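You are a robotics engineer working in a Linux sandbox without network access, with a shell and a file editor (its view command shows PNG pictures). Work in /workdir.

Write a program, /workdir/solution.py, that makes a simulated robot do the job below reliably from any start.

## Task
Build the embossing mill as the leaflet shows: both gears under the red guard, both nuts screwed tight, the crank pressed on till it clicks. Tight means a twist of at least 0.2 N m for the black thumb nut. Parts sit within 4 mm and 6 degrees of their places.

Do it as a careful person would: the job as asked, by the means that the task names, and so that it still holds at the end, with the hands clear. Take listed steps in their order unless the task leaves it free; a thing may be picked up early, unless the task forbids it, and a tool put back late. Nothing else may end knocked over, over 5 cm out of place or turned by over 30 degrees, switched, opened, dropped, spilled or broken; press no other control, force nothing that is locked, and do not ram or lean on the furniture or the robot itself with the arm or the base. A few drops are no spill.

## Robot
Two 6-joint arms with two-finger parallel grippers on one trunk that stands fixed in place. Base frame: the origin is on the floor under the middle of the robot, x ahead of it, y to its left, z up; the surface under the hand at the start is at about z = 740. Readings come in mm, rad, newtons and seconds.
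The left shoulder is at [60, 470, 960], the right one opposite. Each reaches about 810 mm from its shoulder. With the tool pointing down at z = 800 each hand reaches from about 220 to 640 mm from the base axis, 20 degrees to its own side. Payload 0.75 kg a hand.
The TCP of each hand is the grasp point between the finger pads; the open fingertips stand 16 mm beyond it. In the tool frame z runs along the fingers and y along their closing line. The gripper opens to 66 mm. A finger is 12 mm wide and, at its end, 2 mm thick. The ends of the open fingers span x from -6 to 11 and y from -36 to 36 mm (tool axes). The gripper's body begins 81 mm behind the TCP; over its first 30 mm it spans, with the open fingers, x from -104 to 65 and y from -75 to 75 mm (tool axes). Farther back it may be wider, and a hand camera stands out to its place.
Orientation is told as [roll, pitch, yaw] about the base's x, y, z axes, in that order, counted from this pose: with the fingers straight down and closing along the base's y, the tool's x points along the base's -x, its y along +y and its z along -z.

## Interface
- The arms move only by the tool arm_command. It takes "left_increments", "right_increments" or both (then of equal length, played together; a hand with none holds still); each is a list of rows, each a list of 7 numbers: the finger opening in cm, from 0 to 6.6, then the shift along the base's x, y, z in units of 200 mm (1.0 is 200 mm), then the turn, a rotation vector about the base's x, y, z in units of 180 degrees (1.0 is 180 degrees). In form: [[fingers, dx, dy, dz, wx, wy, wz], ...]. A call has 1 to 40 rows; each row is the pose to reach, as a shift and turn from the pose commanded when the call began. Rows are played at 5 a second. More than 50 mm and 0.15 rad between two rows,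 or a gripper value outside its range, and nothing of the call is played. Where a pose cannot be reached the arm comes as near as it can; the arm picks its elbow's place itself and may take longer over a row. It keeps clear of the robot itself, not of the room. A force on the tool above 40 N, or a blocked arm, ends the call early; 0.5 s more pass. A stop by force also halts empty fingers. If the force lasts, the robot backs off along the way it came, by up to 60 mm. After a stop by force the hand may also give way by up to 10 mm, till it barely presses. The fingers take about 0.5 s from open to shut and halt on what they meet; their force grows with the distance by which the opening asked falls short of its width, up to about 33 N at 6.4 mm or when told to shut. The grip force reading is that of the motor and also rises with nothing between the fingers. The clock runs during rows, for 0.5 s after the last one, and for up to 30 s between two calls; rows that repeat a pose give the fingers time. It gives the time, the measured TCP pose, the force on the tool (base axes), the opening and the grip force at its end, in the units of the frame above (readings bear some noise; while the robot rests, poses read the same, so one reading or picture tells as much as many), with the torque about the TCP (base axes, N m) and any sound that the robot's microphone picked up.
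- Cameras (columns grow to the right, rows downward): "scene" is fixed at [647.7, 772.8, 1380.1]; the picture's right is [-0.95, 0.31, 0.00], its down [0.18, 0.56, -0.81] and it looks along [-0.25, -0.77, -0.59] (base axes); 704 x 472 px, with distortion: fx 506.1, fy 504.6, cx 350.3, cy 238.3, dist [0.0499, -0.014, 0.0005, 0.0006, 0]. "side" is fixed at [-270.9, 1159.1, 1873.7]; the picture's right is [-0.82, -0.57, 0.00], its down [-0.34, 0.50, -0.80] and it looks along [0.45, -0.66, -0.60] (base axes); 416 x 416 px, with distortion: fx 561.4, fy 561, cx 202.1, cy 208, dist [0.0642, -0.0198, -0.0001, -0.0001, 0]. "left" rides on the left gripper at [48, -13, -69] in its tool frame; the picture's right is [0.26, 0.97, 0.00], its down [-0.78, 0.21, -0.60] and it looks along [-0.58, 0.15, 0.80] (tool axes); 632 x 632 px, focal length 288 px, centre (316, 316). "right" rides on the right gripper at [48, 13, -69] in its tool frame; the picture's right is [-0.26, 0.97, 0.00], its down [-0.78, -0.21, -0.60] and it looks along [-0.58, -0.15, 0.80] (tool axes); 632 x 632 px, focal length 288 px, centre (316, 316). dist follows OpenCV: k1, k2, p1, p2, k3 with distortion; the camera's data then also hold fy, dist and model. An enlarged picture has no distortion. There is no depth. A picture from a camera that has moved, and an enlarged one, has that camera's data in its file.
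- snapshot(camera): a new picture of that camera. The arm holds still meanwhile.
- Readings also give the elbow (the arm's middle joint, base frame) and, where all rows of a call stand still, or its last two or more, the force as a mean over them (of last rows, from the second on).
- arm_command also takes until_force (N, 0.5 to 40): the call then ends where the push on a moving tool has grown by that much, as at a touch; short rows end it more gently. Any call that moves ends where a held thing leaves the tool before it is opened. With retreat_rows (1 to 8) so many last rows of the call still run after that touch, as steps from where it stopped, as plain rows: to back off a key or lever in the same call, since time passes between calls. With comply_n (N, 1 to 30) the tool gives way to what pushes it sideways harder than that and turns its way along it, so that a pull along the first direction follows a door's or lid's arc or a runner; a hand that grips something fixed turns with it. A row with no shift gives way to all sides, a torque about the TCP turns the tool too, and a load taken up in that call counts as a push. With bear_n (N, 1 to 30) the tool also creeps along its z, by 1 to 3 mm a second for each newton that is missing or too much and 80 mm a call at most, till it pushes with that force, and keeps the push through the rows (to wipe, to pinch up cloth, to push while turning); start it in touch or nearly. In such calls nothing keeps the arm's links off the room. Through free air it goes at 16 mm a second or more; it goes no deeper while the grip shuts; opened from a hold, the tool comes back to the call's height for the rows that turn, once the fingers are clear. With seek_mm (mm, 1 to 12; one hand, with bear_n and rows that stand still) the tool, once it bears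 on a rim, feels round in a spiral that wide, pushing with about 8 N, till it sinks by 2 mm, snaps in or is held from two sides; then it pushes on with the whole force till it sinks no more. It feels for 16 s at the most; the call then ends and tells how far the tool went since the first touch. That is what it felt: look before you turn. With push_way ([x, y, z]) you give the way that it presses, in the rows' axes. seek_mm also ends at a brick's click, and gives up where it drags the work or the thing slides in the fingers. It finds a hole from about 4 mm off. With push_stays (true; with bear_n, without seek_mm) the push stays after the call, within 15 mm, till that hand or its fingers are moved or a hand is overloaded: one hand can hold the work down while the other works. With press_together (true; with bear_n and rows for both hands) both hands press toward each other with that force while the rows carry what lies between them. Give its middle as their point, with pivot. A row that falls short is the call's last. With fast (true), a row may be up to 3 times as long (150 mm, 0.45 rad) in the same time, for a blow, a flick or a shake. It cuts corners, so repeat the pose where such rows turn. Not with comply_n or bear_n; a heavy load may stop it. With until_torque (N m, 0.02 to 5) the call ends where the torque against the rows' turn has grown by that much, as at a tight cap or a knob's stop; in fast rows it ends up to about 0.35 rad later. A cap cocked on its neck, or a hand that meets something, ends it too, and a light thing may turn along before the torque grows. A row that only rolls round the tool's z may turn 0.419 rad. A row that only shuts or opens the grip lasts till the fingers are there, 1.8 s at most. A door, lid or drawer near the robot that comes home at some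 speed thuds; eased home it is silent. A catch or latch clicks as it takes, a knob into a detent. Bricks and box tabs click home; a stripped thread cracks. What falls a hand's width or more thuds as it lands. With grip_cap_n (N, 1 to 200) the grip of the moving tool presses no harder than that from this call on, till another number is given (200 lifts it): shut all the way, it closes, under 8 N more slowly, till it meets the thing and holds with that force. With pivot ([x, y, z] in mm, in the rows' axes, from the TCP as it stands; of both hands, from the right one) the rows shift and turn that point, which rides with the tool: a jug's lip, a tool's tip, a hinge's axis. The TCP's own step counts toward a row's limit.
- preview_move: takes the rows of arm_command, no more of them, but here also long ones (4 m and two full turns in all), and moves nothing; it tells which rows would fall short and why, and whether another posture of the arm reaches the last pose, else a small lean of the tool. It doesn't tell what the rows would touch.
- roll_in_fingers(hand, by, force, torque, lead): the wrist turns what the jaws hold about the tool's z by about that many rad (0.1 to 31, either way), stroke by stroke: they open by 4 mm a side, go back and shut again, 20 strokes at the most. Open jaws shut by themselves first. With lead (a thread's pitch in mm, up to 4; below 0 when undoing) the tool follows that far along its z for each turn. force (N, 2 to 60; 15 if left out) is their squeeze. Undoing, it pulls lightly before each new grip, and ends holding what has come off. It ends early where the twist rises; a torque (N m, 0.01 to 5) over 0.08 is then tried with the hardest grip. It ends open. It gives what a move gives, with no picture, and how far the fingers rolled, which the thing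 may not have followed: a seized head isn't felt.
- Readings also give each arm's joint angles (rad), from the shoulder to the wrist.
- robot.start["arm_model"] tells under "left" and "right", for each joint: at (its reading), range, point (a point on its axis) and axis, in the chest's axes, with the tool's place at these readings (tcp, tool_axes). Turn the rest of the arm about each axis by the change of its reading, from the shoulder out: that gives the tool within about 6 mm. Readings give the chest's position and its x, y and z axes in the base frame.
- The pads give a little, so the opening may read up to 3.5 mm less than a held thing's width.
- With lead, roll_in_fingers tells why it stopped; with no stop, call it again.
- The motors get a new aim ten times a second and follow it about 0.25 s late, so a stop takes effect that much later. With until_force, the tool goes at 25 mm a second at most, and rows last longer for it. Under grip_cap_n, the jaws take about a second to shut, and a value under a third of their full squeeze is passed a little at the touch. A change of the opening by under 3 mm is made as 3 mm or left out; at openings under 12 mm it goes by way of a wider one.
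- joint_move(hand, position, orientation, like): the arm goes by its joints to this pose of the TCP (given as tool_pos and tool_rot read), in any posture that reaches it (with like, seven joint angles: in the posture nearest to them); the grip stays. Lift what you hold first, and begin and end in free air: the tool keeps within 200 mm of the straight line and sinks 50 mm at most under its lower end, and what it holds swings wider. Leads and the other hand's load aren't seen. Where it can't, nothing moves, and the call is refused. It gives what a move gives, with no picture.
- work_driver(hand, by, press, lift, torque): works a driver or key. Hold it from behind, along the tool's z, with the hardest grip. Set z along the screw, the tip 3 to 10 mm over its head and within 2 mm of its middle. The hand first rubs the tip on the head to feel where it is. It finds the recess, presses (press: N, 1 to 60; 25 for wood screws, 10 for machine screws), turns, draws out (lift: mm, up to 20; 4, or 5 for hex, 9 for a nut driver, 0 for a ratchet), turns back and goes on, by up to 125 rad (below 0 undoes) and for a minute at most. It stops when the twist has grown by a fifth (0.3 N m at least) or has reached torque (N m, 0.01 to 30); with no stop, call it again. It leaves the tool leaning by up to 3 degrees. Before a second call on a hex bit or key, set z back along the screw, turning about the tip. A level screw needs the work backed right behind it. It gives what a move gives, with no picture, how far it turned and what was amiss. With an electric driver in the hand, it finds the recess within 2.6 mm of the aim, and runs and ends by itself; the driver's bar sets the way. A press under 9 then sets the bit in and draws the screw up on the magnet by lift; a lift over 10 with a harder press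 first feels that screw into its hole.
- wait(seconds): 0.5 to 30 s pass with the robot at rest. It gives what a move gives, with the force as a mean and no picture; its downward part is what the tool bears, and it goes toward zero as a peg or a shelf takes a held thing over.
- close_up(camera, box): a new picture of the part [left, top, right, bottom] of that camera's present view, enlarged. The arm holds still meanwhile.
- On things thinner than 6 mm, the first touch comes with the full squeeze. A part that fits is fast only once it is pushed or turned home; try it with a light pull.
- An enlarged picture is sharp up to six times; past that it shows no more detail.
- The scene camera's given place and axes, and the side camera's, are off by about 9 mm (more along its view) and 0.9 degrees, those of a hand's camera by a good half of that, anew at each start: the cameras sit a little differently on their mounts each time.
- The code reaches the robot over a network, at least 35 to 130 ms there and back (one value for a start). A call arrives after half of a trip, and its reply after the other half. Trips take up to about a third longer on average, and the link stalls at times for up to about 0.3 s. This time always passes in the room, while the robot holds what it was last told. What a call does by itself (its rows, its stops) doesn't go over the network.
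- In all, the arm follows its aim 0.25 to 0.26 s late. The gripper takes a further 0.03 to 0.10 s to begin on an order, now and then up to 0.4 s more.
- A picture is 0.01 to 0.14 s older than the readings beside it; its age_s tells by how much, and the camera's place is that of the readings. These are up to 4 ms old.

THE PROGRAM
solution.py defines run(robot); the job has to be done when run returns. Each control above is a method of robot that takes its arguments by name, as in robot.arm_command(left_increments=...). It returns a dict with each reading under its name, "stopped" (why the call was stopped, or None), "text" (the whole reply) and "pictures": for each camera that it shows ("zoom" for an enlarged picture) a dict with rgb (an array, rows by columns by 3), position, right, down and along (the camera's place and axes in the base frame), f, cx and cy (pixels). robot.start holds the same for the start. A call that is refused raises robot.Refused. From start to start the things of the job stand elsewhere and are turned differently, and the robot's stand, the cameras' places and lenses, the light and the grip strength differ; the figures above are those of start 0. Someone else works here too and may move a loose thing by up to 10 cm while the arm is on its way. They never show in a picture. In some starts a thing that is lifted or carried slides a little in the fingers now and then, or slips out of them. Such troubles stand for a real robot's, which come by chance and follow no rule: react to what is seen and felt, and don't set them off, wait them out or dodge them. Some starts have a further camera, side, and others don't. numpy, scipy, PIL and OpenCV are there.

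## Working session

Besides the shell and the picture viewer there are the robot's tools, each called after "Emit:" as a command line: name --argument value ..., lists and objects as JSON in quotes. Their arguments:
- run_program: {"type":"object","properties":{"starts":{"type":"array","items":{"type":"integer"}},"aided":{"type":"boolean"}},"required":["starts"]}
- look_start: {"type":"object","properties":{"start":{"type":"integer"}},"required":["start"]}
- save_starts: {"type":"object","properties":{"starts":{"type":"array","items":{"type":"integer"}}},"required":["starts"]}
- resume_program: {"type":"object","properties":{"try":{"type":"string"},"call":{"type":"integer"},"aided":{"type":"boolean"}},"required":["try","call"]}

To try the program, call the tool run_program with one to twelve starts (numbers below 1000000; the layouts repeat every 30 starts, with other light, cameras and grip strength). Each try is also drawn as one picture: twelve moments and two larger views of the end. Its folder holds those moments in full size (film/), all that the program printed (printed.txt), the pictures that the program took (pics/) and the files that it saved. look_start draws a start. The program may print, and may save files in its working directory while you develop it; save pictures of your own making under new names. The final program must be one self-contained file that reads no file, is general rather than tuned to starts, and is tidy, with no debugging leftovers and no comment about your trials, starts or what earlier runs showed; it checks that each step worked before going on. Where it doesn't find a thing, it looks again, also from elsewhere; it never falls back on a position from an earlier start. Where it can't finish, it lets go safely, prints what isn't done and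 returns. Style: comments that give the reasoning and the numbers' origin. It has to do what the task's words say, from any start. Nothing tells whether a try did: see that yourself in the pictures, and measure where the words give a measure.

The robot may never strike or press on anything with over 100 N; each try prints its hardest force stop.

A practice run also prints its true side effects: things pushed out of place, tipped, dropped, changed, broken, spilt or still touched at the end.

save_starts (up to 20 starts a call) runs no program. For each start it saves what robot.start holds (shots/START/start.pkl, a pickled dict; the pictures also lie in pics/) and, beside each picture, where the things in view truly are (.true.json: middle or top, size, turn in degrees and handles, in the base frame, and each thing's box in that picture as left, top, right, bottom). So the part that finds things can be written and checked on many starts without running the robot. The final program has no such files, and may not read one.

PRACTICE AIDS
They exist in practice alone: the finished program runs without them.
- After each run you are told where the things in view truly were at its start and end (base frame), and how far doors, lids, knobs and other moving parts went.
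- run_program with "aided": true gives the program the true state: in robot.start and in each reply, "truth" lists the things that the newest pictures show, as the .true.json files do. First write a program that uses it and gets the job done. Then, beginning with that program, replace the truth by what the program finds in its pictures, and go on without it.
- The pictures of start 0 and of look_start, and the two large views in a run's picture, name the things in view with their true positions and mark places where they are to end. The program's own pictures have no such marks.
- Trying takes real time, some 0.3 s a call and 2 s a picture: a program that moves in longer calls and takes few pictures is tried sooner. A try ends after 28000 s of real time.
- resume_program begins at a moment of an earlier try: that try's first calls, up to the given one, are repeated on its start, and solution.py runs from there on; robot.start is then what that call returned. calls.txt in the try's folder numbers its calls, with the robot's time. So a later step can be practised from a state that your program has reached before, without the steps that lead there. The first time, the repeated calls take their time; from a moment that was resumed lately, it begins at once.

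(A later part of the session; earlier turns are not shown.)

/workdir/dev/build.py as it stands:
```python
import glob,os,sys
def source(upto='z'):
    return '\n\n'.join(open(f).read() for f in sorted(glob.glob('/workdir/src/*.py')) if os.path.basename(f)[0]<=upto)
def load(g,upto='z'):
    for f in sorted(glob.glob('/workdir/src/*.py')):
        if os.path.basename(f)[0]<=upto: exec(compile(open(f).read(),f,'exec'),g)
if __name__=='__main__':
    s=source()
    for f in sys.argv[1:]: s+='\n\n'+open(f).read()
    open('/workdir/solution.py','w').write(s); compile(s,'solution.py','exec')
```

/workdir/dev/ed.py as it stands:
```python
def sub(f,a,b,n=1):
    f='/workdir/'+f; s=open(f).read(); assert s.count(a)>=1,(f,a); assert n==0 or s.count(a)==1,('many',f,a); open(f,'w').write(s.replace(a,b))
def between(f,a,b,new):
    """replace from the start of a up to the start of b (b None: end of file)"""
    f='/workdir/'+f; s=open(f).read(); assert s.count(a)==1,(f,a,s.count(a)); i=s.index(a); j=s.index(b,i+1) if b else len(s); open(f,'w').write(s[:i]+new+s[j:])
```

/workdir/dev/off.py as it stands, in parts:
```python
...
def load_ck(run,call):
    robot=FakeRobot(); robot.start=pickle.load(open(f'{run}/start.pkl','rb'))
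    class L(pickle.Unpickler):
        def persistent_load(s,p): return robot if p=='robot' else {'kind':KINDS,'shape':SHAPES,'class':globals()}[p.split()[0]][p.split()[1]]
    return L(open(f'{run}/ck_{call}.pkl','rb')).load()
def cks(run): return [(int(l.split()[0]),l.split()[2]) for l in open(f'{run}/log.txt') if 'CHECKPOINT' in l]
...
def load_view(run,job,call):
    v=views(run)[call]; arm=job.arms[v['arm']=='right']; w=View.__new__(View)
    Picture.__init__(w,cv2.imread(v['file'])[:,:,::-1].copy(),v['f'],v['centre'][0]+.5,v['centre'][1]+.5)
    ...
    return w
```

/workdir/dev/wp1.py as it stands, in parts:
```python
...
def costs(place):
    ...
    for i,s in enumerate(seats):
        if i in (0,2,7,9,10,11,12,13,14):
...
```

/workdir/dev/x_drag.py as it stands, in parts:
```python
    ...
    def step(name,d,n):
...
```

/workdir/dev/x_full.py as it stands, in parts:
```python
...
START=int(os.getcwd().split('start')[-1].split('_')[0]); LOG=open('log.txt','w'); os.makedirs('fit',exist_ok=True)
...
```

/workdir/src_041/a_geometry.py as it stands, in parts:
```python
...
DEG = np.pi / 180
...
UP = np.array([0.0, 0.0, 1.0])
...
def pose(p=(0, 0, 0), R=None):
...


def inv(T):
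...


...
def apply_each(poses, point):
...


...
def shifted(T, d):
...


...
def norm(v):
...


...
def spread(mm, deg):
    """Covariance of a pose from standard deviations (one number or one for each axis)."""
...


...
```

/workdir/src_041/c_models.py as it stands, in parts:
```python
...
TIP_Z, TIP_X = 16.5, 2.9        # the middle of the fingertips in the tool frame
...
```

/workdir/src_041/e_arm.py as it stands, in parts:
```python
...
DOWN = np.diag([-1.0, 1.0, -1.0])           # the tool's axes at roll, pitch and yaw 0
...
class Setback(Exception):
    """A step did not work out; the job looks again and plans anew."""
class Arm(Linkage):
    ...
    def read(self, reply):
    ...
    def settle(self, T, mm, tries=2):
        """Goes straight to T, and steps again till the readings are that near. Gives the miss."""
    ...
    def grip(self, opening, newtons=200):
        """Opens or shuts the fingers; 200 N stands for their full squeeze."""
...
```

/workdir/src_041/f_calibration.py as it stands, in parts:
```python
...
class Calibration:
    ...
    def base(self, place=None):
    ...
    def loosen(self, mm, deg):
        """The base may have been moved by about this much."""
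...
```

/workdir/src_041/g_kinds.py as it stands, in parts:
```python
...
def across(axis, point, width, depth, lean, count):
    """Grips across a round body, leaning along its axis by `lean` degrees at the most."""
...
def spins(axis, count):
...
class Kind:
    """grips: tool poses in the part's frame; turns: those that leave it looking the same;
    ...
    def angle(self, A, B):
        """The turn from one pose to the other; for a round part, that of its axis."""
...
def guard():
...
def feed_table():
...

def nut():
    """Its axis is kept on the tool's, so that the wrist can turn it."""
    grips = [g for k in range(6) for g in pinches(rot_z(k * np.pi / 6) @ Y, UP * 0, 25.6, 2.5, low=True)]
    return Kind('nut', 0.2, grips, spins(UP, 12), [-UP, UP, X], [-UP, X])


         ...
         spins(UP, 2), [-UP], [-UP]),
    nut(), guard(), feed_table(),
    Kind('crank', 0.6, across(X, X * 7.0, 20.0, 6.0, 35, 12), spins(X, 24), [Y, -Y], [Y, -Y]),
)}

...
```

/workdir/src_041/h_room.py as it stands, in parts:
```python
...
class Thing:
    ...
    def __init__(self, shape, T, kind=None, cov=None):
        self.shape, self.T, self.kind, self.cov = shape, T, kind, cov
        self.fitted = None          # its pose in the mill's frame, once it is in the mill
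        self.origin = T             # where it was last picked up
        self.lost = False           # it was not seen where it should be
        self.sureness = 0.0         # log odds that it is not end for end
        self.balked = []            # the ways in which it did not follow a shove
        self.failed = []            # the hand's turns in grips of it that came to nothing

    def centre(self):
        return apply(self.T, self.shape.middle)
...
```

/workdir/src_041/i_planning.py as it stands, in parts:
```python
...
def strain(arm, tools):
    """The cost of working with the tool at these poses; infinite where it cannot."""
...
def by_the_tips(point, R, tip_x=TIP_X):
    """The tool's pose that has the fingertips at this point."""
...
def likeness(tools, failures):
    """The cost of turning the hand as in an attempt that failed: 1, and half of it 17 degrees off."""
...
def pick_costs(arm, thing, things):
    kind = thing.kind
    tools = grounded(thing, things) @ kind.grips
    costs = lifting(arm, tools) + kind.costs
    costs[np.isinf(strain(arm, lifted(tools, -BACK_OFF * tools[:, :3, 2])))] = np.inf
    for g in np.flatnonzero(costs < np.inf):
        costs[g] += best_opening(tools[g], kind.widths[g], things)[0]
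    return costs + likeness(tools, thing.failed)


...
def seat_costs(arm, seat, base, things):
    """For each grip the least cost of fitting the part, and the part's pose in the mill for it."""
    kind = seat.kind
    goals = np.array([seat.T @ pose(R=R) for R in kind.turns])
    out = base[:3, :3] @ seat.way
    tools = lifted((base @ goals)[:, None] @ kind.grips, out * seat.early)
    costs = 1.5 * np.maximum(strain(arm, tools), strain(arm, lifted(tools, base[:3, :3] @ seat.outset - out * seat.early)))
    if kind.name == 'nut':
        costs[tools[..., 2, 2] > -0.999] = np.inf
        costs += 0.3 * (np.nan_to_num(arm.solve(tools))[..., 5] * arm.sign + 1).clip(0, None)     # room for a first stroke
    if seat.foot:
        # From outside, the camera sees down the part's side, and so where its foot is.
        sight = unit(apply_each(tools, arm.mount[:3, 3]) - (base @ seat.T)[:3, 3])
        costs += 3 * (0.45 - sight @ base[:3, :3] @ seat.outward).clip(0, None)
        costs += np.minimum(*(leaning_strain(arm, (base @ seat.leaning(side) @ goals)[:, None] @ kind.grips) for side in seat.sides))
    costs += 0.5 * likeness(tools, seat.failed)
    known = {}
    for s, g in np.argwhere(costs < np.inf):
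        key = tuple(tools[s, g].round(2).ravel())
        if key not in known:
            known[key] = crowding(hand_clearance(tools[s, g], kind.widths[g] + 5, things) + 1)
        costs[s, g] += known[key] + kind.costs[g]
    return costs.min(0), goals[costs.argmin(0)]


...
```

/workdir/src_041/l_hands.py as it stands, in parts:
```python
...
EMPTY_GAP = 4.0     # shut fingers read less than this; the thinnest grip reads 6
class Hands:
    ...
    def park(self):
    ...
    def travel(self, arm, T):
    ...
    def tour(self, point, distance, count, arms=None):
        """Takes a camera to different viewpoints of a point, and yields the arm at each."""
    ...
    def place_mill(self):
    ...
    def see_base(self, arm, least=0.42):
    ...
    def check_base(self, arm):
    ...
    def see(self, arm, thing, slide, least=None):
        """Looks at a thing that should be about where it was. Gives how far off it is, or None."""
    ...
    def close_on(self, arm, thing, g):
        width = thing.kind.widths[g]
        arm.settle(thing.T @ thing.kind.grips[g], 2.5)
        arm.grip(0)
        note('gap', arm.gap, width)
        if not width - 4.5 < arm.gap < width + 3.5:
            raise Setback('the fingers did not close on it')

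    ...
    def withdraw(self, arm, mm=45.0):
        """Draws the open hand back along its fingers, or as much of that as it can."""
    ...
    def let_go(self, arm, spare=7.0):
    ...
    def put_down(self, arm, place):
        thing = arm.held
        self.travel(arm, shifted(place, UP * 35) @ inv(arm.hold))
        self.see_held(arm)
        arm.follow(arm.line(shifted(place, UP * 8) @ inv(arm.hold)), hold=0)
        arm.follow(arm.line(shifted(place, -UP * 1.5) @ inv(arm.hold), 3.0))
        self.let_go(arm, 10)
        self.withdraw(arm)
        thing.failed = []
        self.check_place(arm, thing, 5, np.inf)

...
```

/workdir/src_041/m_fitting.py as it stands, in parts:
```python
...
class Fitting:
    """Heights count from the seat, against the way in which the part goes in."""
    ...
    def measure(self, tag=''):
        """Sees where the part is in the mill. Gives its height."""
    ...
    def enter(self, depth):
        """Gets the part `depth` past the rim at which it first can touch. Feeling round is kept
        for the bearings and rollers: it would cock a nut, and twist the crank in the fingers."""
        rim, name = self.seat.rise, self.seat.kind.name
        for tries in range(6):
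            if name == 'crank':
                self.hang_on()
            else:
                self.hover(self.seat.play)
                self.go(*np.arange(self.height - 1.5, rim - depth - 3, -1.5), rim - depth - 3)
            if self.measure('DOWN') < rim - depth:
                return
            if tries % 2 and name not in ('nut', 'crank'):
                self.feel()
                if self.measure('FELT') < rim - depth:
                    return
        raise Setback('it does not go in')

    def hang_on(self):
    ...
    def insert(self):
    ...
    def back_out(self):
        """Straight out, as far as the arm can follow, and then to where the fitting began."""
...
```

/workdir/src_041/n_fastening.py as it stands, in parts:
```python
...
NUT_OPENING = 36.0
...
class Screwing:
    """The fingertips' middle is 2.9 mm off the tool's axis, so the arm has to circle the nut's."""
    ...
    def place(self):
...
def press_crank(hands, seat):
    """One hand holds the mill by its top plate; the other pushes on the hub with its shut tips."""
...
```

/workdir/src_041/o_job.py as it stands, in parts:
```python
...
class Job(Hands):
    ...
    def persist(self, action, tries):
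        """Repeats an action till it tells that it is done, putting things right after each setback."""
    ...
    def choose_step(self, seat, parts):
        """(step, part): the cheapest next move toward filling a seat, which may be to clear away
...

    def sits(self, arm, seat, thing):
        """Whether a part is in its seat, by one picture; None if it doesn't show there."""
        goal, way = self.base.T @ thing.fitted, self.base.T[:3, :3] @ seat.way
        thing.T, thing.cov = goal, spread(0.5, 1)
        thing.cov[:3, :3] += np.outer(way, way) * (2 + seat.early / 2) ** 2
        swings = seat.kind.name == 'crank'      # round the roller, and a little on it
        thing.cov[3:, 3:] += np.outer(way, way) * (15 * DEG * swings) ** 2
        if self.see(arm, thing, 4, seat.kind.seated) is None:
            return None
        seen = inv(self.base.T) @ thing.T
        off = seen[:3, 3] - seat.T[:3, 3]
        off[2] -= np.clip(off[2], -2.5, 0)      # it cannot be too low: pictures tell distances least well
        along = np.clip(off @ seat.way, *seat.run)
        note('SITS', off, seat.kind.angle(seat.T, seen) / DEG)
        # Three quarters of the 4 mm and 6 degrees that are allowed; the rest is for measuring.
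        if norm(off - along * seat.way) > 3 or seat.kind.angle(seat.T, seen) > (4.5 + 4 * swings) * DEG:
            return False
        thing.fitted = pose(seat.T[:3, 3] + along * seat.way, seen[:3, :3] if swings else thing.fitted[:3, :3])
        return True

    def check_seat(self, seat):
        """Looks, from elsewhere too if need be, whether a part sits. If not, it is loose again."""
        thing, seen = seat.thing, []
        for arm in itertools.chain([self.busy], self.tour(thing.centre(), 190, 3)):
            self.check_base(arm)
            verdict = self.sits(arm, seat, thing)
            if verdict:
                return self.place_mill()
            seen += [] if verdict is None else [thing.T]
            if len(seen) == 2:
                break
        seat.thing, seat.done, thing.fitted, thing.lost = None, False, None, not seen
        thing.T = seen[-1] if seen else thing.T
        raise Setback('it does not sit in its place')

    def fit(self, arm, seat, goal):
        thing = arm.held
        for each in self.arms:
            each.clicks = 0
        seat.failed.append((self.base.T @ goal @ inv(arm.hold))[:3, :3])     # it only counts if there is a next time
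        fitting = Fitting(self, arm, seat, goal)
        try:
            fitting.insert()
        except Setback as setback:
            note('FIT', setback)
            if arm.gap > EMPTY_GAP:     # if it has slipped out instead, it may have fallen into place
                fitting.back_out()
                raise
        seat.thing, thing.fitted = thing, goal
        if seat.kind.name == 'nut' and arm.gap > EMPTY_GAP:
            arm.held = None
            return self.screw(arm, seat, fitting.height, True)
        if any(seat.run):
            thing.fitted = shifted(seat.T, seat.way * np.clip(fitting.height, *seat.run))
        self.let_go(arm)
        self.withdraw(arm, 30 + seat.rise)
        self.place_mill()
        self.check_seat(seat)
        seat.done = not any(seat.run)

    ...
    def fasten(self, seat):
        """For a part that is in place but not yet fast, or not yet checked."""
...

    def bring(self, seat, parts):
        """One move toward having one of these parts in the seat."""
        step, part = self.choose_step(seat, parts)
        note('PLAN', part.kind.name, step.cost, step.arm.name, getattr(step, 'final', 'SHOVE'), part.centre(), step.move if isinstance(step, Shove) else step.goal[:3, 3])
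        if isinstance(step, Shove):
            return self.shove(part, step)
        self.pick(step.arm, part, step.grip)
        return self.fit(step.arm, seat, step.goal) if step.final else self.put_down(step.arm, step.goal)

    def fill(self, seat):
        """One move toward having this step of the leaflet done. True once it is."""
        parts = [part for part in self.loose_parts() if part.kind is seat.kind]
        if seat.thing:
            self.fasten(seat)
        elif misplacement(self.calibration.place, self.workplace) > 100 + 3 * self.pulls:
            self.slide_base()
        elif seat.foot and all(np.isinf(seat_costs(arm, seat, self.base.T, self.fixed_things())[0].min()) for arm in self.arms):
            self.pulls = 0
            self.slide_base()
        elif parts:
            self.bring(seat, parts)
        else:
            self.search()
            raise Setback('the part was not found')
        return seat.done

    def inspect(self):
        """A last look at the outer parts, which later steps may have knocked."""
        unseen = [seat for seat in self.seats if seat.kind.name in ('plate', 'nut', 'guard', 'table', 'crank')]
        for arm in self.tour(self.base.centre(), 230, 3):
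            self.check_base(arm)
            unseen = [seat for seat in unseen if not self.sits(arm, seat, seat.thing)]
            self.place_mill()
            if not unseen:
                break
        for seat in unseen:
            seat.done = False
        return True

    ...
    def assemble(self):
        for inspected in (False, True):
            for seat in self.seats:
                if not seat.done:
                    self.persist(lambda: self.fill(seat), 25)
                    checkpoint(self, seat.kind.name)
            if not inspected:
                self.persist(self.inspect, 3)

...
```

View /tmp/a.png

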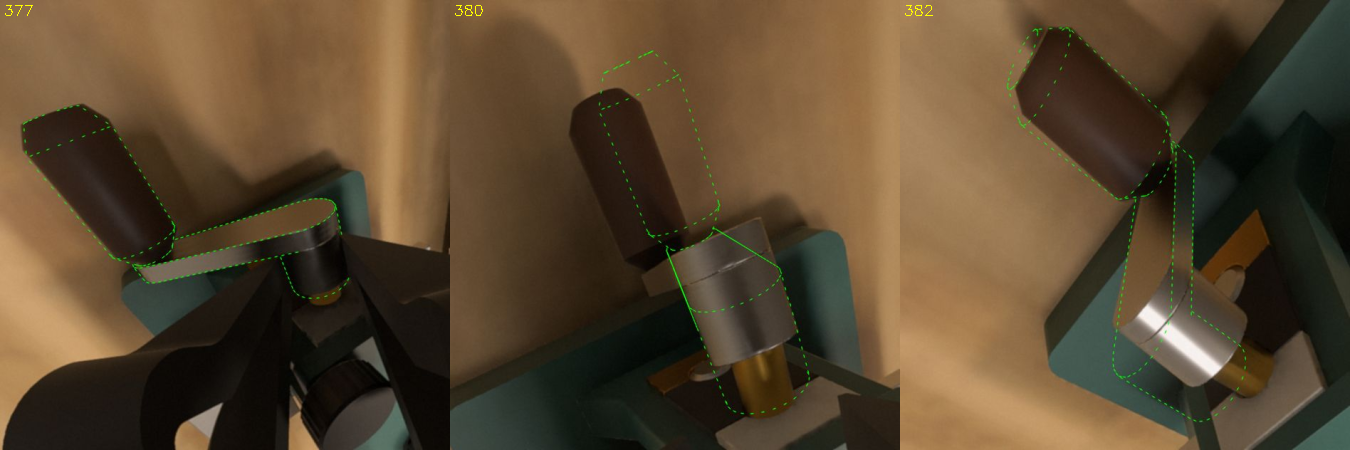

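```bash
cd /workdir; cat dev/off.py; grep -n "def refine" -A62 src/*.py | cut -d- -f3- | head -90; sed -n 150,196p src/g_kinds.py
```

```text
# offline access to a run: checkpoints and views
exec(open('/workdir/dev/lib.py').read())
def note(*a,**k): pass
class Refused(Exception): pass
class FakeRobot:
    Refused=RuntimeError
def load_ck(run,call):
    robot=FakeRobot(); robot.start=pickle.load(open(f'{run}/start.pkl','rb'))
    class L(pickle.Unpickler):
        def persistent_load(s,p): return robot if p=='robot' else {'kind':KINDS,'shape':SHAPES,'class':globals()}[p.split()[0]][p.split()[1]]
    return L(open(f'{run}/ck_{call}.pkl','rb')).load()
def cks(run): return [(int(l.split()[0]),l.split()[2]) for l in open(f'{run}/log.txt') if 'CHECKPOINT' in l]
_V={}
def views(run):
    if run not in _V:
        V=[json.loads(l) for l in open(f'{run}/views.txt')]
        files=sorted(glob.glob(f'{run}/pics/*.json'),key=lambda f:int(os.path.basename(f).split('_')[0]))
        files=[f for f in files if not os.path.basename(f).startswith('000')]; V=V[len(V)-len(files):]; out={}
        for v,f in zip(V,files): v['file']=f[:-5]+'.png'; out[v['c']]=v
        _V[run]=out
    return _V[run]
def load_view(run,job,call):
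    v=views(run)[call]; arm=job.arms[v['arm']=='right']; w=View.__new__(View)
    Picture.__init__(w,cv2.imread(v['file'])[:,:,::-1].copy(),v['f'],v['centre'][0]+.5,v['centre'][1]+.5)
    arm.errors=np.array(v['errors']); arm.mount=np.array(v['mount']); w.arm,w.gap,w.q=arm,v['gap'],np.array(v['q']); arm.q=w.q; arm.gap=w.gap
    return w
src/j_seeing.py:21:def refine(shape, T, cov, camera, view, blockers, slide=0.0, reach_mm=2.0):
    """Improves a pose and its covariance by one picture, taken from `camera` in the same frame.

    With `slide` the shape is also sought that many mm to the sides, turned as `cov` allows.
    Gives the fit, with its pose in that frame and the covariance as `cov`.
    """
    back = inv(camera)
    R = turned(back[:3, :3])
    prior, cov = back @ T, R @ cov @ R.T
    held = np.linalg.inv(cov)
    starts = [prior]
    if slide:
        guesses = [prior] + [nudge(prior, d) for d in SCATTER @ np.linalg.cholesky(cov).T]
        starts += [S for _, S in search(shape, guesses, view, slide, blockers, keep=4)]

    def merit(fit):
        d = change(prior, fit.T)
        return fit.score - 0.002 * d @ held @ d

    fit = max((fit_edges(shape, S, view, prior, cov, blockers, reach_mm) for S in starts), key=merit)
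    # Highlights and shadows make false edges close to the true ones, so a poor fit is shaken.
    for d in SCATTER[:12] @ np.linalg.cholesky(cov).T / 2:
        if slide and 0.25 < fit.score < 0.62:
            fit = max(fit, fit_edges(shape, nudge(fit.T, d), view, prior, cov, blockers, 1.2), key=merit)
    fit.T, fit.cov = camera @ fit.T, R.T @ np.linalg.inv(held + fit.info) @ R
    return fit


def other_way_up(thing, fit, camera, view, blockers):
    """A fit of the part turned end for end, once that has explained more of its recent pictures."""
    kind = thing.kind
    if kind.flip is not None:
        other = refine(kind.shape, fit.T @ kind.flip, spread(1, 1), camera, view, blockers)
        if max(fit.score, other.score) > kind.clear:
            thing.sureness = min(thing.sureness + np.log((evidence(kind.shape, fit) + 20) / (evidence(kind.shape, other) + 20)), 0.8)
            note('  flip', kind.name, round(fit.score, 2), fit.count, round(other.score, 2), other.count, thing.sureness)
            if thing.sureness < -0.1:
                thing.sureness *= -1
                return other
    return None


def lying_poses(kind, down, lean):
    """The part lying that way down at every heading that differs, and tipped by `lean` degrees
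    to every side, as when it rests on a mat's edge."""
    same = sum(R @ down @ down > 0.99 for R in kind.turns)
    count = 1 if same > 2 else (24 if kind.shape.radius < 35 or lean else 48) // same
    sides = spins(UP, 4 + lean // 4) if lean else [np.eye(3)]
    return [pose(R=rot_exp(side[0] * lean * DEG)) @ kind.resting(down, 2 * np.pi * k / count / same)
            for k in range(count) for side in sides]


def find(kind, view, at, reach_mm, blockers):
    """Seeks a part in each of its ways of lying, with its middle near the ray through `at`, a
    point of the face on which it lies. Gives (odds, pose, cov) for the few likeliest."""
    camera, shape = view.camera(), kind.shape
    ray, R = unit(at - camera[:3, 3]), turned(camera[:3, :3])
    found = []
    for (rank, down), lean in itertools.product(enumerate(kind.rests), kind.leans):
        guesses = []
        for T in lying_poses(kind, down, lean):
            middle = apply(T, shape.middle)
            height = middle[2] - apply(T, shape.corners)[:, 2].min()
    where it has to be lined up within `play`.

    It is let go `early` where the fingers would otherwise meet the roller below. A part with a
    `foot` (half its size along x and y) stands in a socket, and is brought in from outside.
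    A part that has to be made fast can sit anywhere within its `run` along that way.
    """

    def __init__(self, kind, position, rise, play=1.0, way=UP, early=0.0, foot=None, run=(0, 0)):
        self.kind, self.T = KINDS[kind], pose(position)
        self.rise, self.play, self.way, self.early, self.foot, self.run = rise, play, way, early, foot, run
        self.outward = unit(np.multiply(position, (1, 1, 0))) * (foot is not None)
        self.outset = way * (rise + 25) + 30 * self.outward
        self.sides = [np.cross(UP, self.outward) * s for s in (1, -1)]
        self.thing, self.done = None, False
        self.failed = []            # the hand's turns in fittings that came to nothing

    def corner(self, side):
        """An outer corner of the seated part's foot."""
        return self.T[:3, 3] + np.r_[self.foot, 0] * (self.outward + side)

    def leaning(self, side, share=1.0, inward=0.0, height=0.0):
        """The move from the seat that leans the part onto an outer corner of its foot, by this
        `share` of the full lean, with that corner so far within and above the socket's own."""
        foot, corner = np.r_[self.foot, 0], self.corner(side)
        # Beyond 13 degrees the foot would be wider than the socket.
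        turn = sum(np.cross(UP, way) * min(2 / abs(foot @ way), 13 * DEG) * part
                   for way, part in ((self.outward, share), (side, share ** 2)))
        within = inward * self.outward + max(inward, 1.25 * inward) * side       # the long side has more room
        return pose(corner + UP * (self.rise + height) - within, rot_exp(turn)) @ pose(-corner)


def leaflet():
    """The leaflet's steps 2 to 11. The heights are the slot's floor plus the bearings below."""
    ends = (POST_X, -POST_X)
    steel, brass = SLOT_FLOOR + 14, SLOT_FLOOR + 45
    plate = POST_TOP + 8
    return ([Seat('bronze', (x, 0, steel - 7), POST_TOP - SLOT_FLOOR) for x in ends]
            + [Seat('steel', (0, 0, steel), POST_TOP - steel + 6)]
            + [Seat('spacer', (x, 0, steel + 15.5), POST_TOP - steel) for x in ends]
            + [Seat('brass', (0, 0, brass), POST_TOP - brass + 6)]
            + [Seat('white', (x, 0, brass + 9), POST_TOP - brass, early=7.0) for x in ends]
            + [Seat('plate', (0, 0, POST_TOP + 4), STUD_TOP - POST_TOP)]
            + [Seat('nut', (x, np.sign(x) * STUD_Y, plate + 7), STUD_TOP - plate, 0.7, run=(0, 8)) for x in ends]
            + [Seat('guard', (-66.35, 0, SOCKET_FLOOR), DECK_Z - SOCKET_FLOOR, foot=(9.4, 25.0))]
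            + [Seat('table', (0, y, SOCKET_FLOOR), DECK_Z - SOCKET_FLOOR, foot=(11.6, 6.75))
               for y in (49.95, -49.95)]
            + [Seat('crank', (61, 0, brass), 12.0, 0.6, way=X, run=(-8, 4))])
```

```bash
cd /workdir; cat > /tmp/e.py <<'EOF'
import sys; sys.path.insert(0,'/workdir/dev')
from ed import *
between('src/o_job.py','    def sits(self, arm, seat, thing):','    def fit(self, arm, seat, goal):','''    def sits(self, arm, seat, thing):
        """Whether a part is in its seat, by one picture; None if it doesn't show there."""
        goal, way = self.base.T @ thing.fitted, self.base.T[:3, :3] @ seat.way
        # The crank swings round the roller and, till it is pressed on, can creep out and droop.
        swings = seat.kind.name == 'crank'
        thing.T, thing.cov = goal, spread(0.5, 1 + 3 * swings)
        thing.cov[:3, :3] += np.outer(way, way) * (2 + 3 * swings + seat.early / 2) ** 2
        thing.cov[3:, 3:] += np.outer(way, way) * (15 * DEG * swings) ** 2
        if self.see(arm, thing, 4 + 4 * swings, seat.kind.seated) is None:
            return None
        seen = inv(self.base.T) @ thing.T
        off = seen[:3, 3] - seat.T[:3, 3]
        off[2] -= np.clip(off[2], -2.5, 0)      # it cannot be too low: pictures tell distances least well
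        along = np.clip(off @ seat.way, *seat.run)
        note('SITS', off, seat.kind.angle(seat.T, seen) / DEG)
        # Three quarters of the 4 mm and 6 degrees that are allowed; the rest is for measuring.
        if norm(off - along * seat.way) > 3 or seat.kind.angle(seat.T, seen) > (4.5 + swings * max(along + 6, 4)) * DEG:
            return False
        thing.fitted = pose(seat.T[:3, 3] + along * seat.way, seen[:3, :3] if swings else thing.fitted[:3, :3])
        return True

    def check_seat(self, seat):
        """Looks, from elsewhere too if need be, whether a part sits. If not, it is loose again."""
        thing, seen = seat.thing, []
        for arm in itertools.chain([self.busy] if self.busy else [], self.tour(thing.centre(), 190, 3)):
            self.check_base(arm)
            verdict = self.sits(arm, seat, thing)
            if verdict:
                return self.place_mill()
            seen += [] if verdict is None else [thing.T]
            if len(seen) == 2:
                break
        seat.thing, seat.done, thing.fitted, thing.lost = None, False, None, not seen
        thing.T = seen[-1] if seen else thing.T
        raise Setback('it does not sit in its place')

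''')
sub('src/g_kinds.py',"way=X, run=(-8, 4))","way=X, run=(-8, 10))")
EOF
python3 /tmp/e.py; cat > /tmp/t.py <<'EOF'
exec(open('/workdir/dev/off.py').read())
import re
np.set_printoptions(suppress=True,precision=1,linewidth=200)
def note(*a,**k):
    if a[0] in('see','SITS'): print('    ',*[round(float(x),2) if isinstance(x,float) else x for x in a])
for run in sorted(glob.glob('/workdir/runs/041_start*')):
    L=open(run+'/log.txt').read().split('\n')
    i0=max(i for i,l in enumerate(L) if re.match(r'\d+ +(LOWERED|DOWN)',l))
    ck=[c for c,n in cks(run) if n=='table'][-1]
    job=load_ck(run,ck); seat=job.seats[-1]; print(run[-12:])
    crank=[t for t in job.things if t.kind and t.kind.name=='crank'][0]
    n=0
    for i in range(i0,len(L)):
        if 'PUSH' in L[i]: break
        if re.match(r'\d+ see crank',L[i]) and re.match(r'\d+ base',L[i-1]):
            queue=[load_view(run,job,int(L[i-1].split()[0])),load_view(run,job,int(L[i].split()[0]))]
            arm=queue[0].arm
            close_view=lambda *a,**k: queue.pop(0)
            job.calibration.loosen(3,2); job.see_base(arm)
            crank.fitted=seat.T.copy(); print('  was',L[i][:60]); print('    ',job.sits(arm,seat,crank))
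EOF
python3 /tmp/t.py
```

```text
041_start244
  was 992 see crank 0.51 210 [-0.4 -3.6  0.1] [ 6.0  3.9 -2.0] [31
     see crank 0.52 209 [ 0.1 -3.3  0.5] [ 6.1  3.9 -2. ] [319.9 -43.5 820.9]
     SITS [ 3.3 -0.1  0.5] 6.58
     True
041_start246
  was 846 see crank 0.51 217 [-0.6 -1.2 -0.0] [ 3.3  4.7 -1.6] [31
     see crank 0.52 217 [-0.4 -0.5  0. ] [ 3.3  4.7 -1.5] [312.4 -43.4 820.4]
     SITS [ 0.4 -0.5  0. ] 4.07
     True
041_start247
  was 843 see crank 0.51 211 [-0.9 -2.5 -0.0] [ 4.2  6.5 -0.7] [30
     see crank 0.51 210 [-0.7 -0.9  0.1] [ 4.3  6.5 -0.6] [309.1 -19.9 820.5]
     SITS [ 1.  -0.7  0.1] 4.09
     True
041_start248
  was 820 see crank 0.53 212 [-1.1 -2.6 -0.1] [ 3.9  6.0 -0.0] [30
     see crank 0.53 210 [-0.6 -1.3  0.1] [4.  6.1 0.2] [300.7 -83.4 820.5]
     SITS [ 1.3 -0.6  0.1] 4.37
     True
041_start249
  was 876 see crank 0.36 216 [-2.7  0.3 -0.2] [-1.0  5.5  0.1] [28
     see crank 0.52 204 [-0.8 -2.1 -0. ] [ 4.2  7.9 -0.7] [288.8 -64.2 820.4]
     SITS [ 2. -1.  0.] 4.91
     True
041_start251
  was 888 see crank 0.22 215 [-1.3  3.4  0.7] [-1.2 14.9  3.0] [33
     see crank 0.33 207 [-1.1 -6.2 -1.8] [ 14.8 -20.7  -2.6] [330.8 -51.4 818.6]
     None
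  was 891 see crank 0.23 213 [ 6.4 -1.5  3.6] [ 3.7 15.2 -0.3] [33
     see crank 0.55 216 [ 0.8 -6.3  0.7] [14.4  5.3 -0.3] [333.3 -51.2 821.1]
     SITS [6.3 0.3 0.7] 14.72
     False
041_start260
  was 1120 see crank 0.35 217 [-2.2 -1.3  0.4] [ 2.3  0.2 -1.3] [2
     see crank 0.51 206 [-0.3 -3.   0.3] [ 6.1  2.1 -2.2] [299.6 -55.9 820.7]
     SITS [ 3.  -0.3  0.3] 6.47
     True
  was 1123 see crank 0.49 194 [ 0.4 -4.2  0.2] [ 6.6  2.2 -2.3] [3
     see crank 0.57 194 [-0.6 -1.5 -2.7] [ 7.1  2.3 -1.6] [299.2 -54.4 817.7]
     SITS [ 1.5 -0.6 -0.2] 7.31
     True
041_start262
  was 858 see crank 0.36 200 [-3.9 -2.4  0.8] [ 2.2 -0.1  0.0] [32
     see crank 0.6 203 [-1.1 -2.2 -2. ] [ 6.2  4.5 -1.5] [324.6 -37.3 818.4]
     SITS [ 2.1 -1.2  0. ] 6.6
     True
  was 861 see crank 0.55 199 [-0.5 -2.7 -1.9] [ 6.4  4.4 -1.3] [32
     see crank 0.57 198 [ 0.3 -2.9  1.2] [ 7.3  4.9 -1.3] [325.6 -38.1 821.6]
     SITS [2.9 0.1 1.2] 7.66
     True
041_start268
  was 911 see crank 0.53 216 [-1.0 -3.4 -0.6] [4.8 5.1 0.4] [317.5
     see crank 0.52 216 [-0.8 -1.6 -0.3] [5.  5.1 0.4] [317.7 -43.9 820.1]
     SITS [ 1.6 -0.8  0. ] 5.11
     True
041_start269
  was 960 see crank 0.1 220 [-3.9  4.6 -1.8] [-2.3 14.0 -0.6] [327
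     see crank 0.09 218 [-3.1  1.8 -1.8] [-3.7 26.6 -0.7] [328.2 -32.1 818.6]
     None
  was 963 see crank 0.12 198 [4.0 0.8 0.2] [ 1.3 -3.2 -2.5] [335.8
     see crank 0.22 191 [ 3.1 13.7  2.7] [ 7.3 -3.1 -3.5] [334.8 -20.5 823.1]
     None
  was 966 see crank 0.09 201 [0.2 7.0 1.2] [ 4.4 -7.0  2.3] [332.2
     see crank 0.31 168 [ 2.8 11.4  4.6] [ 8.9 -1.8 -0.5] [334.7 -23.3 825. ]
     None
```

```bash
cd /workdir; sed -n 1,82p src/n_fastening.py; grep -n "clicks" src/e_arm.py; grep -n "\.done\|\.thing\b" src/*.py | grep -v "self.thing" | cut -c1-140
```

```text
# ----------------------------------------------------------------------------------------
# Making fast: the nuts are screwed down, and the crank is pressed home.
# ----------------------------------------------------------------------------------------

PITCH = 1.0
STROKE = 2.6        # the wrist turns from -2.6 to 2.6 rad of its range of pi each way
NUT_OPENING = 36.0
TIGHT = 0.42        # N m: the 0.2 that is asked for, 0.1 for the wrist's friction, and a margin


class Screwing:
    """The fingertips' middle is 2.9 mm off the tool's axis, so the arm has to circle the nut's."""

    def __init__(self, hands, arm, seat, left):
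        self.hands, self.arm, self.seat, self.nut = hands, arm, seat, seat.thing
        self.left = left            # how far the nut has yet to go down
        self.place()

    def place(self):
        self.nut.fitted = shifted(self.seat.T, UP * self.left)
        self.nut.T, self.nut.cov = self.hands.base.T @ self.nut.fitted, spread((0.5, 0.5, 2), 1)

    def roll(self):
        return self.arm.q[5] * self.arm.sign

    def around(self, roll):
        """The tool's pose for gripping the nut with the wrist at this angle."""
        tips = self.nut.T[:3, 3] - 1.5 * UP
        plain = self.arm.solve(by_the_tips(tips, DOWN))[5] * self.arm.sign
        return by_the_tips(tips, DOWN @ rot_z(roll - plain))

    def look(self):
        self.place()
        if self.hands.see(self.arm, self.nut, 2) is not None:
            self.left = max(self.nut.T[2, 3] - TABLE_Z - self.seat.T[2, 3], 0)

    def regrip(self, roll, newtons):
        arm = self.arm
        arm.grip(NUT_OPENING)
        rolls = np.linspace(self.roll(), roll, int(abs(roll - self.roll()) / 0.38) + 2)[1:]
        arm.follow(arm.solve(np.array([self.around(r) for r in rolls])), hold=1, fast=True)
        self.look()
        if abs(change(arm.tool(), self.around(roll))[:3]).max() > 2.5:
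            arm.settle(self.around(roll), 2.5)
        arm.grip(0, newtons)
        if not 21 < arm.gap < 29:
            raise Setback('the nut is not on its stud')

    def stroke(self):
        """One turn of the wrist. True if the twist rose."""
        arm, start, T, axis = self.arm, self.roll(), self.arm.tool(), self.nut.T[:3, 3]
        turns = np.linspace(0, STROKE - start, int(abs(STROKE - start) / 0.38) + 2)[1:]
        path = arm.solve(np.array([pose(axis, rot_z(-turn)) @ pose(-axis) @ T for turn in turns]))
        stopped = arm.follow(path, hold=0, fast=self.left > 1.3, until_torque=0.12)     # gently as it comes to its seat
        note('  STROKE', self.left, self.roll() - start, arm.gap, arm.twist, arm.force, apply(inv(arm.tool()), axis), (stopped or '')[:70])
        self.left = max(self.left - PITCH * (self.roll() - start) / (2 * np.pi), 0)
        if stopped:
            arm.rest()
        return bool(stopped)

    def tighten(self):
        """Small steps of the wrist alone, with the full squeeze, till the twist is there."""
        arm = self.arm
        self.regrip(-1.0, 200)
        twists = []
        while len(twists) < 40 and not (len(twists) > 1 and np.mean(twists[-2:]) > TIGHT):
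            arm.play([arm.aim + np.r_[np.zeros(5), 0.03 * arm.sign]] * 2)
            twists.append(arm.twist)
        note('  TWISTS', self.left, np.array(twists) * 100)
        arm.follow([arm.q], hold=0)
        return np.mean(twists[-2:]) > TIGHT and self.left < 1.5

    def screw(self, gripped):
        """A light squeeze while running it down lets the nut centre itself between the pads."""
        for _ in range(16):         # the thread is 8.5 mm long, and a stroke makes 0.8
            if not gripped:
                self.regrip(-STROKE, 12)
            gripped, down = False, self.left < 0.2
            if (self.stroke() and self.left < 1.5 or down) and self.tighten():
                self.arm.grip(NUT_OPENING)
                self.nut.fitted = self.seat.T
                return
81:        self.clicks = 0                 # how often a catch was heard while this arm moved
94:        self.clicks += any('heard' in line and ('snap' in line or 'click' in line) for line in reply['text'].splitlines())
src/n_fastening.py:15:        self.hands, self.arm, self.seat, self.nut = hands, arm, seat, seat.thing
src/n_fastening.py:89:    face = seat.thing.fitted[0, 3] + 23.6      # the hub's outer face, before the push
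src/o_job.py:245:        thing, seen = seat.thing, []
src/o_job.py:254:        seat.thing, seat.done, thing.fitted, thing.lost = None, False, None, not seen
src/o_job.py:271:        seat.thing, thing.fitted = thing, goal
src/o_job.py:281:        seat.done = not any(seat.run)
src/o_job.py:287:        seat.done = True
src/o_job.py:293:            seat.thing.fitted = pose(seat.T[:3, 3] - 5 * seat.way, seat.thing.fitted[:3, :3])
src/o_job.py:295:            next(self.tour(seat.thing.centre(), 190, 1), None)
src/o_job.py:298:            above = by_the_tips(seat.thing.centre() + 30 * UP, DOWN)
src/o_job.py:304:            self.screw(arm, seat, seat.thing.fitted[2, 3] - seat.T[2, 3], False)
src/o_job.py:305:        seat.done = True
src/o_job.py:319:        if seat.thing:
src/o_job.py:331:        return seat.done
src/o_job.py:338:            unseen = [seat for seat in unseen if not self.sits(arm, seat, seat.thing)]
src/o_job.py:343:            seat.done = False
src/o_job.py:362:                if not seat.done:
src/o_job.py:385:        undone = ', '.join(seat.kind.name for seat in job.seats if not seat.done)
```

```bash
cd /workdir; cat > /tmp/e.py <<'EOF'
import sys; sys.path.insert(0,'/workdir/dev')
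from ed import *
sub('src/o_job.py','''        # Three quarters of the 4 mm and 6 degrees that are allowed; the rest is for measuring.
        if norm(off - along * seat.way) > 3 or seat.kind.angle(seat.T, seen) > (4.5 + swings * max(along + 6, 4)) * DEG:''',
'''        # Three quarters of the 4 mm and 6 degrees that are allowed; the rest is for measuring.
        # The loose crank droops by some 2 degrees for each mm that it is farther out.
        droop = (6 + 2 * max(along, 0)) * (swings and not seat.fast)
        if norm(off - along * seat.way) > 3 or seat.kind.angle(seat.T, seen) > (4.5 + swings + droop) * DEG:''')
between('src/o_job.py','    def check_seat(self, seat):','    def bring(self, seat, parts):','''    def check_seat(self, seat):
        """Looks, from elsewhere too if need be, whether a part sits. If not, it is loose again."""
        thing, looks, seen = seat.thing, 0, []
        stops = itertools.chain([self.busy] if self.busy else [], self.tour(thing.centre(), 190, 3))
        for looks, arm in enumerate(filter(self.see_base, stops), 1):
            verdict = self.sits(arm, seat, thing)
            if verdict:
                return self.place_mill()
            seen += [] if verdict is None else [thing.T]
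            if len(seen) == 2:
                break
        if looks < 2:
            self.base.lost = True
            raise Setback('the base is not where it was')
        seat.thing, thing.fitted, thing.lost = None, None, not seen
        thing.T = seen[-1] if seen else thing.T
        raise Setback('it does not sit in its place')

    def fit(self, arm, seat, goal):
        thing = arm.held
        for each in self.arms:
            each.clicks = 0
        seat.failed.append((self.base.T @ goal @ inv(arm.hold))[:3, :3])     # it only counts if there is a next time
        fitting = Fitting(self, arm, seat, goal)
        try:
            fitting.insert()
        except Setback as setback:
            note('FIT', setback)
            if arm.gap > EMPTY_GAP:     # if it has slipped out instead, it may have fallen into place
                fitting.back_out()
                raise
        seat.thing, seat.fast, thing.fitted = thing, not any(seat.run), goal
        if seat.kind.name == 'nut' and arm.gap > EMPTY_GAP:
            arm.held = None
            return self.screw(arm, seat, fitting.height, True)
        if not seat.fast:
            thing.fitted = shifted(seat.T, seat.way * np.clip(fitting.height, *seat.run))
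        self.let_go(arm)
        self.withdraw(arm, 30 + seat.rise)
        return self.place_mill()

    def screw(self, arm, seat, left, gripped):
        Screwing(self, arm, seat, left).screw(gripped)
        seat.fast = True
        self.withdraw(arm)

    def finish(self, seat):
        """Checks a part that has been put in its place, and makes it fast if it isn't yet."""
        self.check_seat(seat)
        if seat.fast:
            seat.done = True
        elif seat.kind.name == 'crank':
            press_crank(self, seat)
            seat.fast, seat.thing.fitted = True, pose(seat.T[:3, 3] - 5 * seat.way, seat.thing.fitted[:3, :3])
            self.park()
        else:
            above = by_the_tips(seat.thing.centre() + 30 * UP, DOWN)
            arm = min(self.arms, key=lambda arm: strain(arm, above[None])[0])
            arm.opening = NUT_OPENING
            self.travel(arm, above)
            self.check_base(arm)
            arm.settle(shifted(above, -30 * UP), 2.5)
            self.screw(arm, seat, seat.thing.fitted[2, 3] - seat.T[2, 3], False)

''')
sub('src/o_job.py',"self.fasten(seat)","self.finish(seat)")
sub('src/o_job.py',"self.persist(lambda: self.fill(seat), 25)","self.persist(lambda: self.fill(seat), 30)")
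sub('src/o_job.py','''        for arm in self.tour(self.base.centre(), 230, 3):
            self.check_base(arm)
''','''        for arm in filter(self.see_base, self.tour(self.base.centre(), 230, 3)):
''')
sub('src/g_kinds.py',"self.thing, self.done = None, False","self.thing, self.fast, self.done = None, False, False")
# grips at the knob, for fetching only
sub('src/g_kinds.py','''def nut():''','''def crank():
    """Held by its hub for fitting; by its knob only to be fetched from a crowded place."""
    knob = [(G, width, 1.0) for G, width, _ in across(X, np.array([38.0, 0, -48.5]), 20.0, 6.0, 25, 6)]
    return Kind('crank', 0.6, across(X, X * 7.0, 20.0, 6.0, 35, 12) + knob, spins(X, 24), [Y, -Y], [Y, -Y])


def nut():''')
sub('src/g_kinds.py','''    nut(), guard(), feed_table(),
    Kind('crank', 0.6, across(X, X * 7.0, 20.0, 6.0, 35, 12), spins(X, 24), [Y, -Y], [Y, -Y]),
''','''    nut(), guard(), feed_table(), crank(),
''')
sub('src/i_planning.py','''    if seat.foot:
        # From outside''','''    if kind.name == 'crank':
        costs[:, kind.costs > 0] = np.inf
    if seat.foot:
        # From outside''')
sub('src/i_planning.py','''    return costs + likeness(tools, thing.failed)''','''    tips = apply_each(kind.grips, (TIP_X, 0, TIP_Z))
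    for g in thing.blocked:         # what stopped the fingers there will also stop those of similar grips
        costs += 2 * ((abs(kind.grips[:, :3, 1] @ kind.grips[g, :3, 1]) > 0.7) & (norm(tips - tips[g], axis=1) < 20))
    return costs + likeness(tools, thing.failed)''')
sub('src/h_room.py','''        self.failed = []            # the hand's turns in grips of it that came to nothing
''','''        self.failed = []            # the hand's turns in grips of it that came to nothing
        self.blocked = []           # its grips that something unseen kept the fingers from
''')
sub('src/l_hands.py','''        arm.settle(thing.T @ thing.kind.grips[g], 2.5)
        arm.grip(0)
''','''        if norm(arm.settle(thing.T @ thing.kind.grips[g], 2.5)[:3]) > 6.5:      # a free hand misses by under 5 mm
            thing.blocked.append(g)
            raise Setback("something is in the fingers' way")
        arm.grip(0)
''')
sub('src/l_hands.py',"        thing.failed = []\n","        thing.failed, thing.blocked = [], []\n")
sub('src/m_fitting.py','''            if self.measure('DOWN') < rim - depth:
                return
''','''            if self.is_in(depth, 'DOWN'):
                return
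''')
sub('src/m_fitting.py','''                if self.measure('FELT') < rim - depth:
                    return
        raise Setback('it does not go in')
''','''                if self.is_in(depth, 'FELT'):
                    return
        raise Setback('it does not go in')

    def is_in(self, depth, tag=''):
        height = self.measure(tag)
        if norm(self.aside) > 8:
            raise Setback('it has twisted in the fingers')
        return height < self.seat.rise - depth
''')
EOF
python3 /tmp/e.py; grep -n "^def norm\|^norm\|norm =" -A3 src/a_geometry.py; python3 dev/build.py dev/x_full.py; python3 dev/lint.py
```

```text
78:def norm(v):
79-    return float(np.linalg.norm(v))
80-
81-
undefined set()
unknown attrs {'append'}
unused {'SURVEYS'} {'persistent_load', 'persistent_id'}
```

```bash
cd /workdir; sed -i 's/& (norm(tips - tips\[g\], axis=1) < 20))/\& (np.linalg.norm(tips - tips[g], axis=1) < 20))/' src/i_planning.py; cat > /tmp/t.py <<'EOF'
exec(open('/workdir/dev/off.py').read())
import time
np.set_printoptions(suppress=True,precision=1,linewidth=200)
run='/workdir/runs/041_start269'
job=load_ck(run,838); seat=job.seats[-1]
for t in job.things: t.blocked=[]
crank=[t for t in job.things if t.kind and t.kind.name=='crank'][0]
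print(len(crank.kind.grips),(crank.kind.costs>0).sum())
crank.T=shifted(crank.T,np.array([574.9,-364.9,757])-crank.centre())
for k in range(4):
    t0=time.time(); step,part=job.choose_step(seat,[crank])
    print(round(step.cost,2),step.arm.name,step.final,crank.kind.costs[step.grip],step.goal[:3,3],(crank.T@crank.kind.grips[step.grip])[:3,2],round(time.time()-t0,1))
    crank.blocked.append(step.grip); crank.failed.append((crank.T@crank.kind.grips[step.grip])[:3,:3])
EOF
python3 /tmp/t.py; cat dev/x_crank2.py | head -40; cat dev/resume.json
```

```text
312 94
1.36 right True 0.0 [61.   0.  80.4] [ 0.1  0.2 -1. ] 0.5
4.36 right True 0.0 [61.   0.  80.4] [ 0.1  0.2 -1. ] 0.8
5.55 right False 1.0 [ 374.3 -259.4  750. ] [ 0.  0. -1.] 0.8
7.36 right True 0.0 [61.   0.  80.4] [ 0.1  0.2 -1. ] 0.8

class Again(Setback): pass
def enter(s,depth):
    for k in range(5):
        note('CYCLE',k)
        s.hang_on(); s.measure('DOWN')
        s.go(s.seat.rise-3,s.seat.rise+2,s.seat.rise+10); s.measure('OUT')
    raise Again('again')
Fitting.enter=enter
def assemble(s):
    seat=s.seats[-1]
    try: s.persist(lambda: s.fill(seat),3)
    except Setback: pass
Job.assemble=assemble
{"229": "/workdir/runs/038_start229/ck_1015.pkl", "230": "/workdir/runs/038_start230/ck_264.pkl"}
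```

```bash
cd /workdir; cat > dev/x_knob.py <<'EOF'

_bring=Job.bring
def bring(s,seat,parts):
    if seat.kind.name=='crank' and START in (240,241,250) and not hasattr(s,'knobbed'):
        s.knobbed=True; k=seat.kind; parts[0].blocked+=[int(g) for g in np.flatnonzero(k.costs==0)[::12]]
    return _bring(s,seat,parts)
Job.bring=bring
EOF
python3 dev/build.py dev/x_full.py dev/x_knob.py; python3 dev/lint.py; rm -rf src_042; cp -r src src_042; rm -rf runs/038*/pics
```

```text
undefined set()
unknown attrs {'append'}
unused {'SURVEYS'} {'persistent_id', 'knobbed', 'persistent_load'}
```

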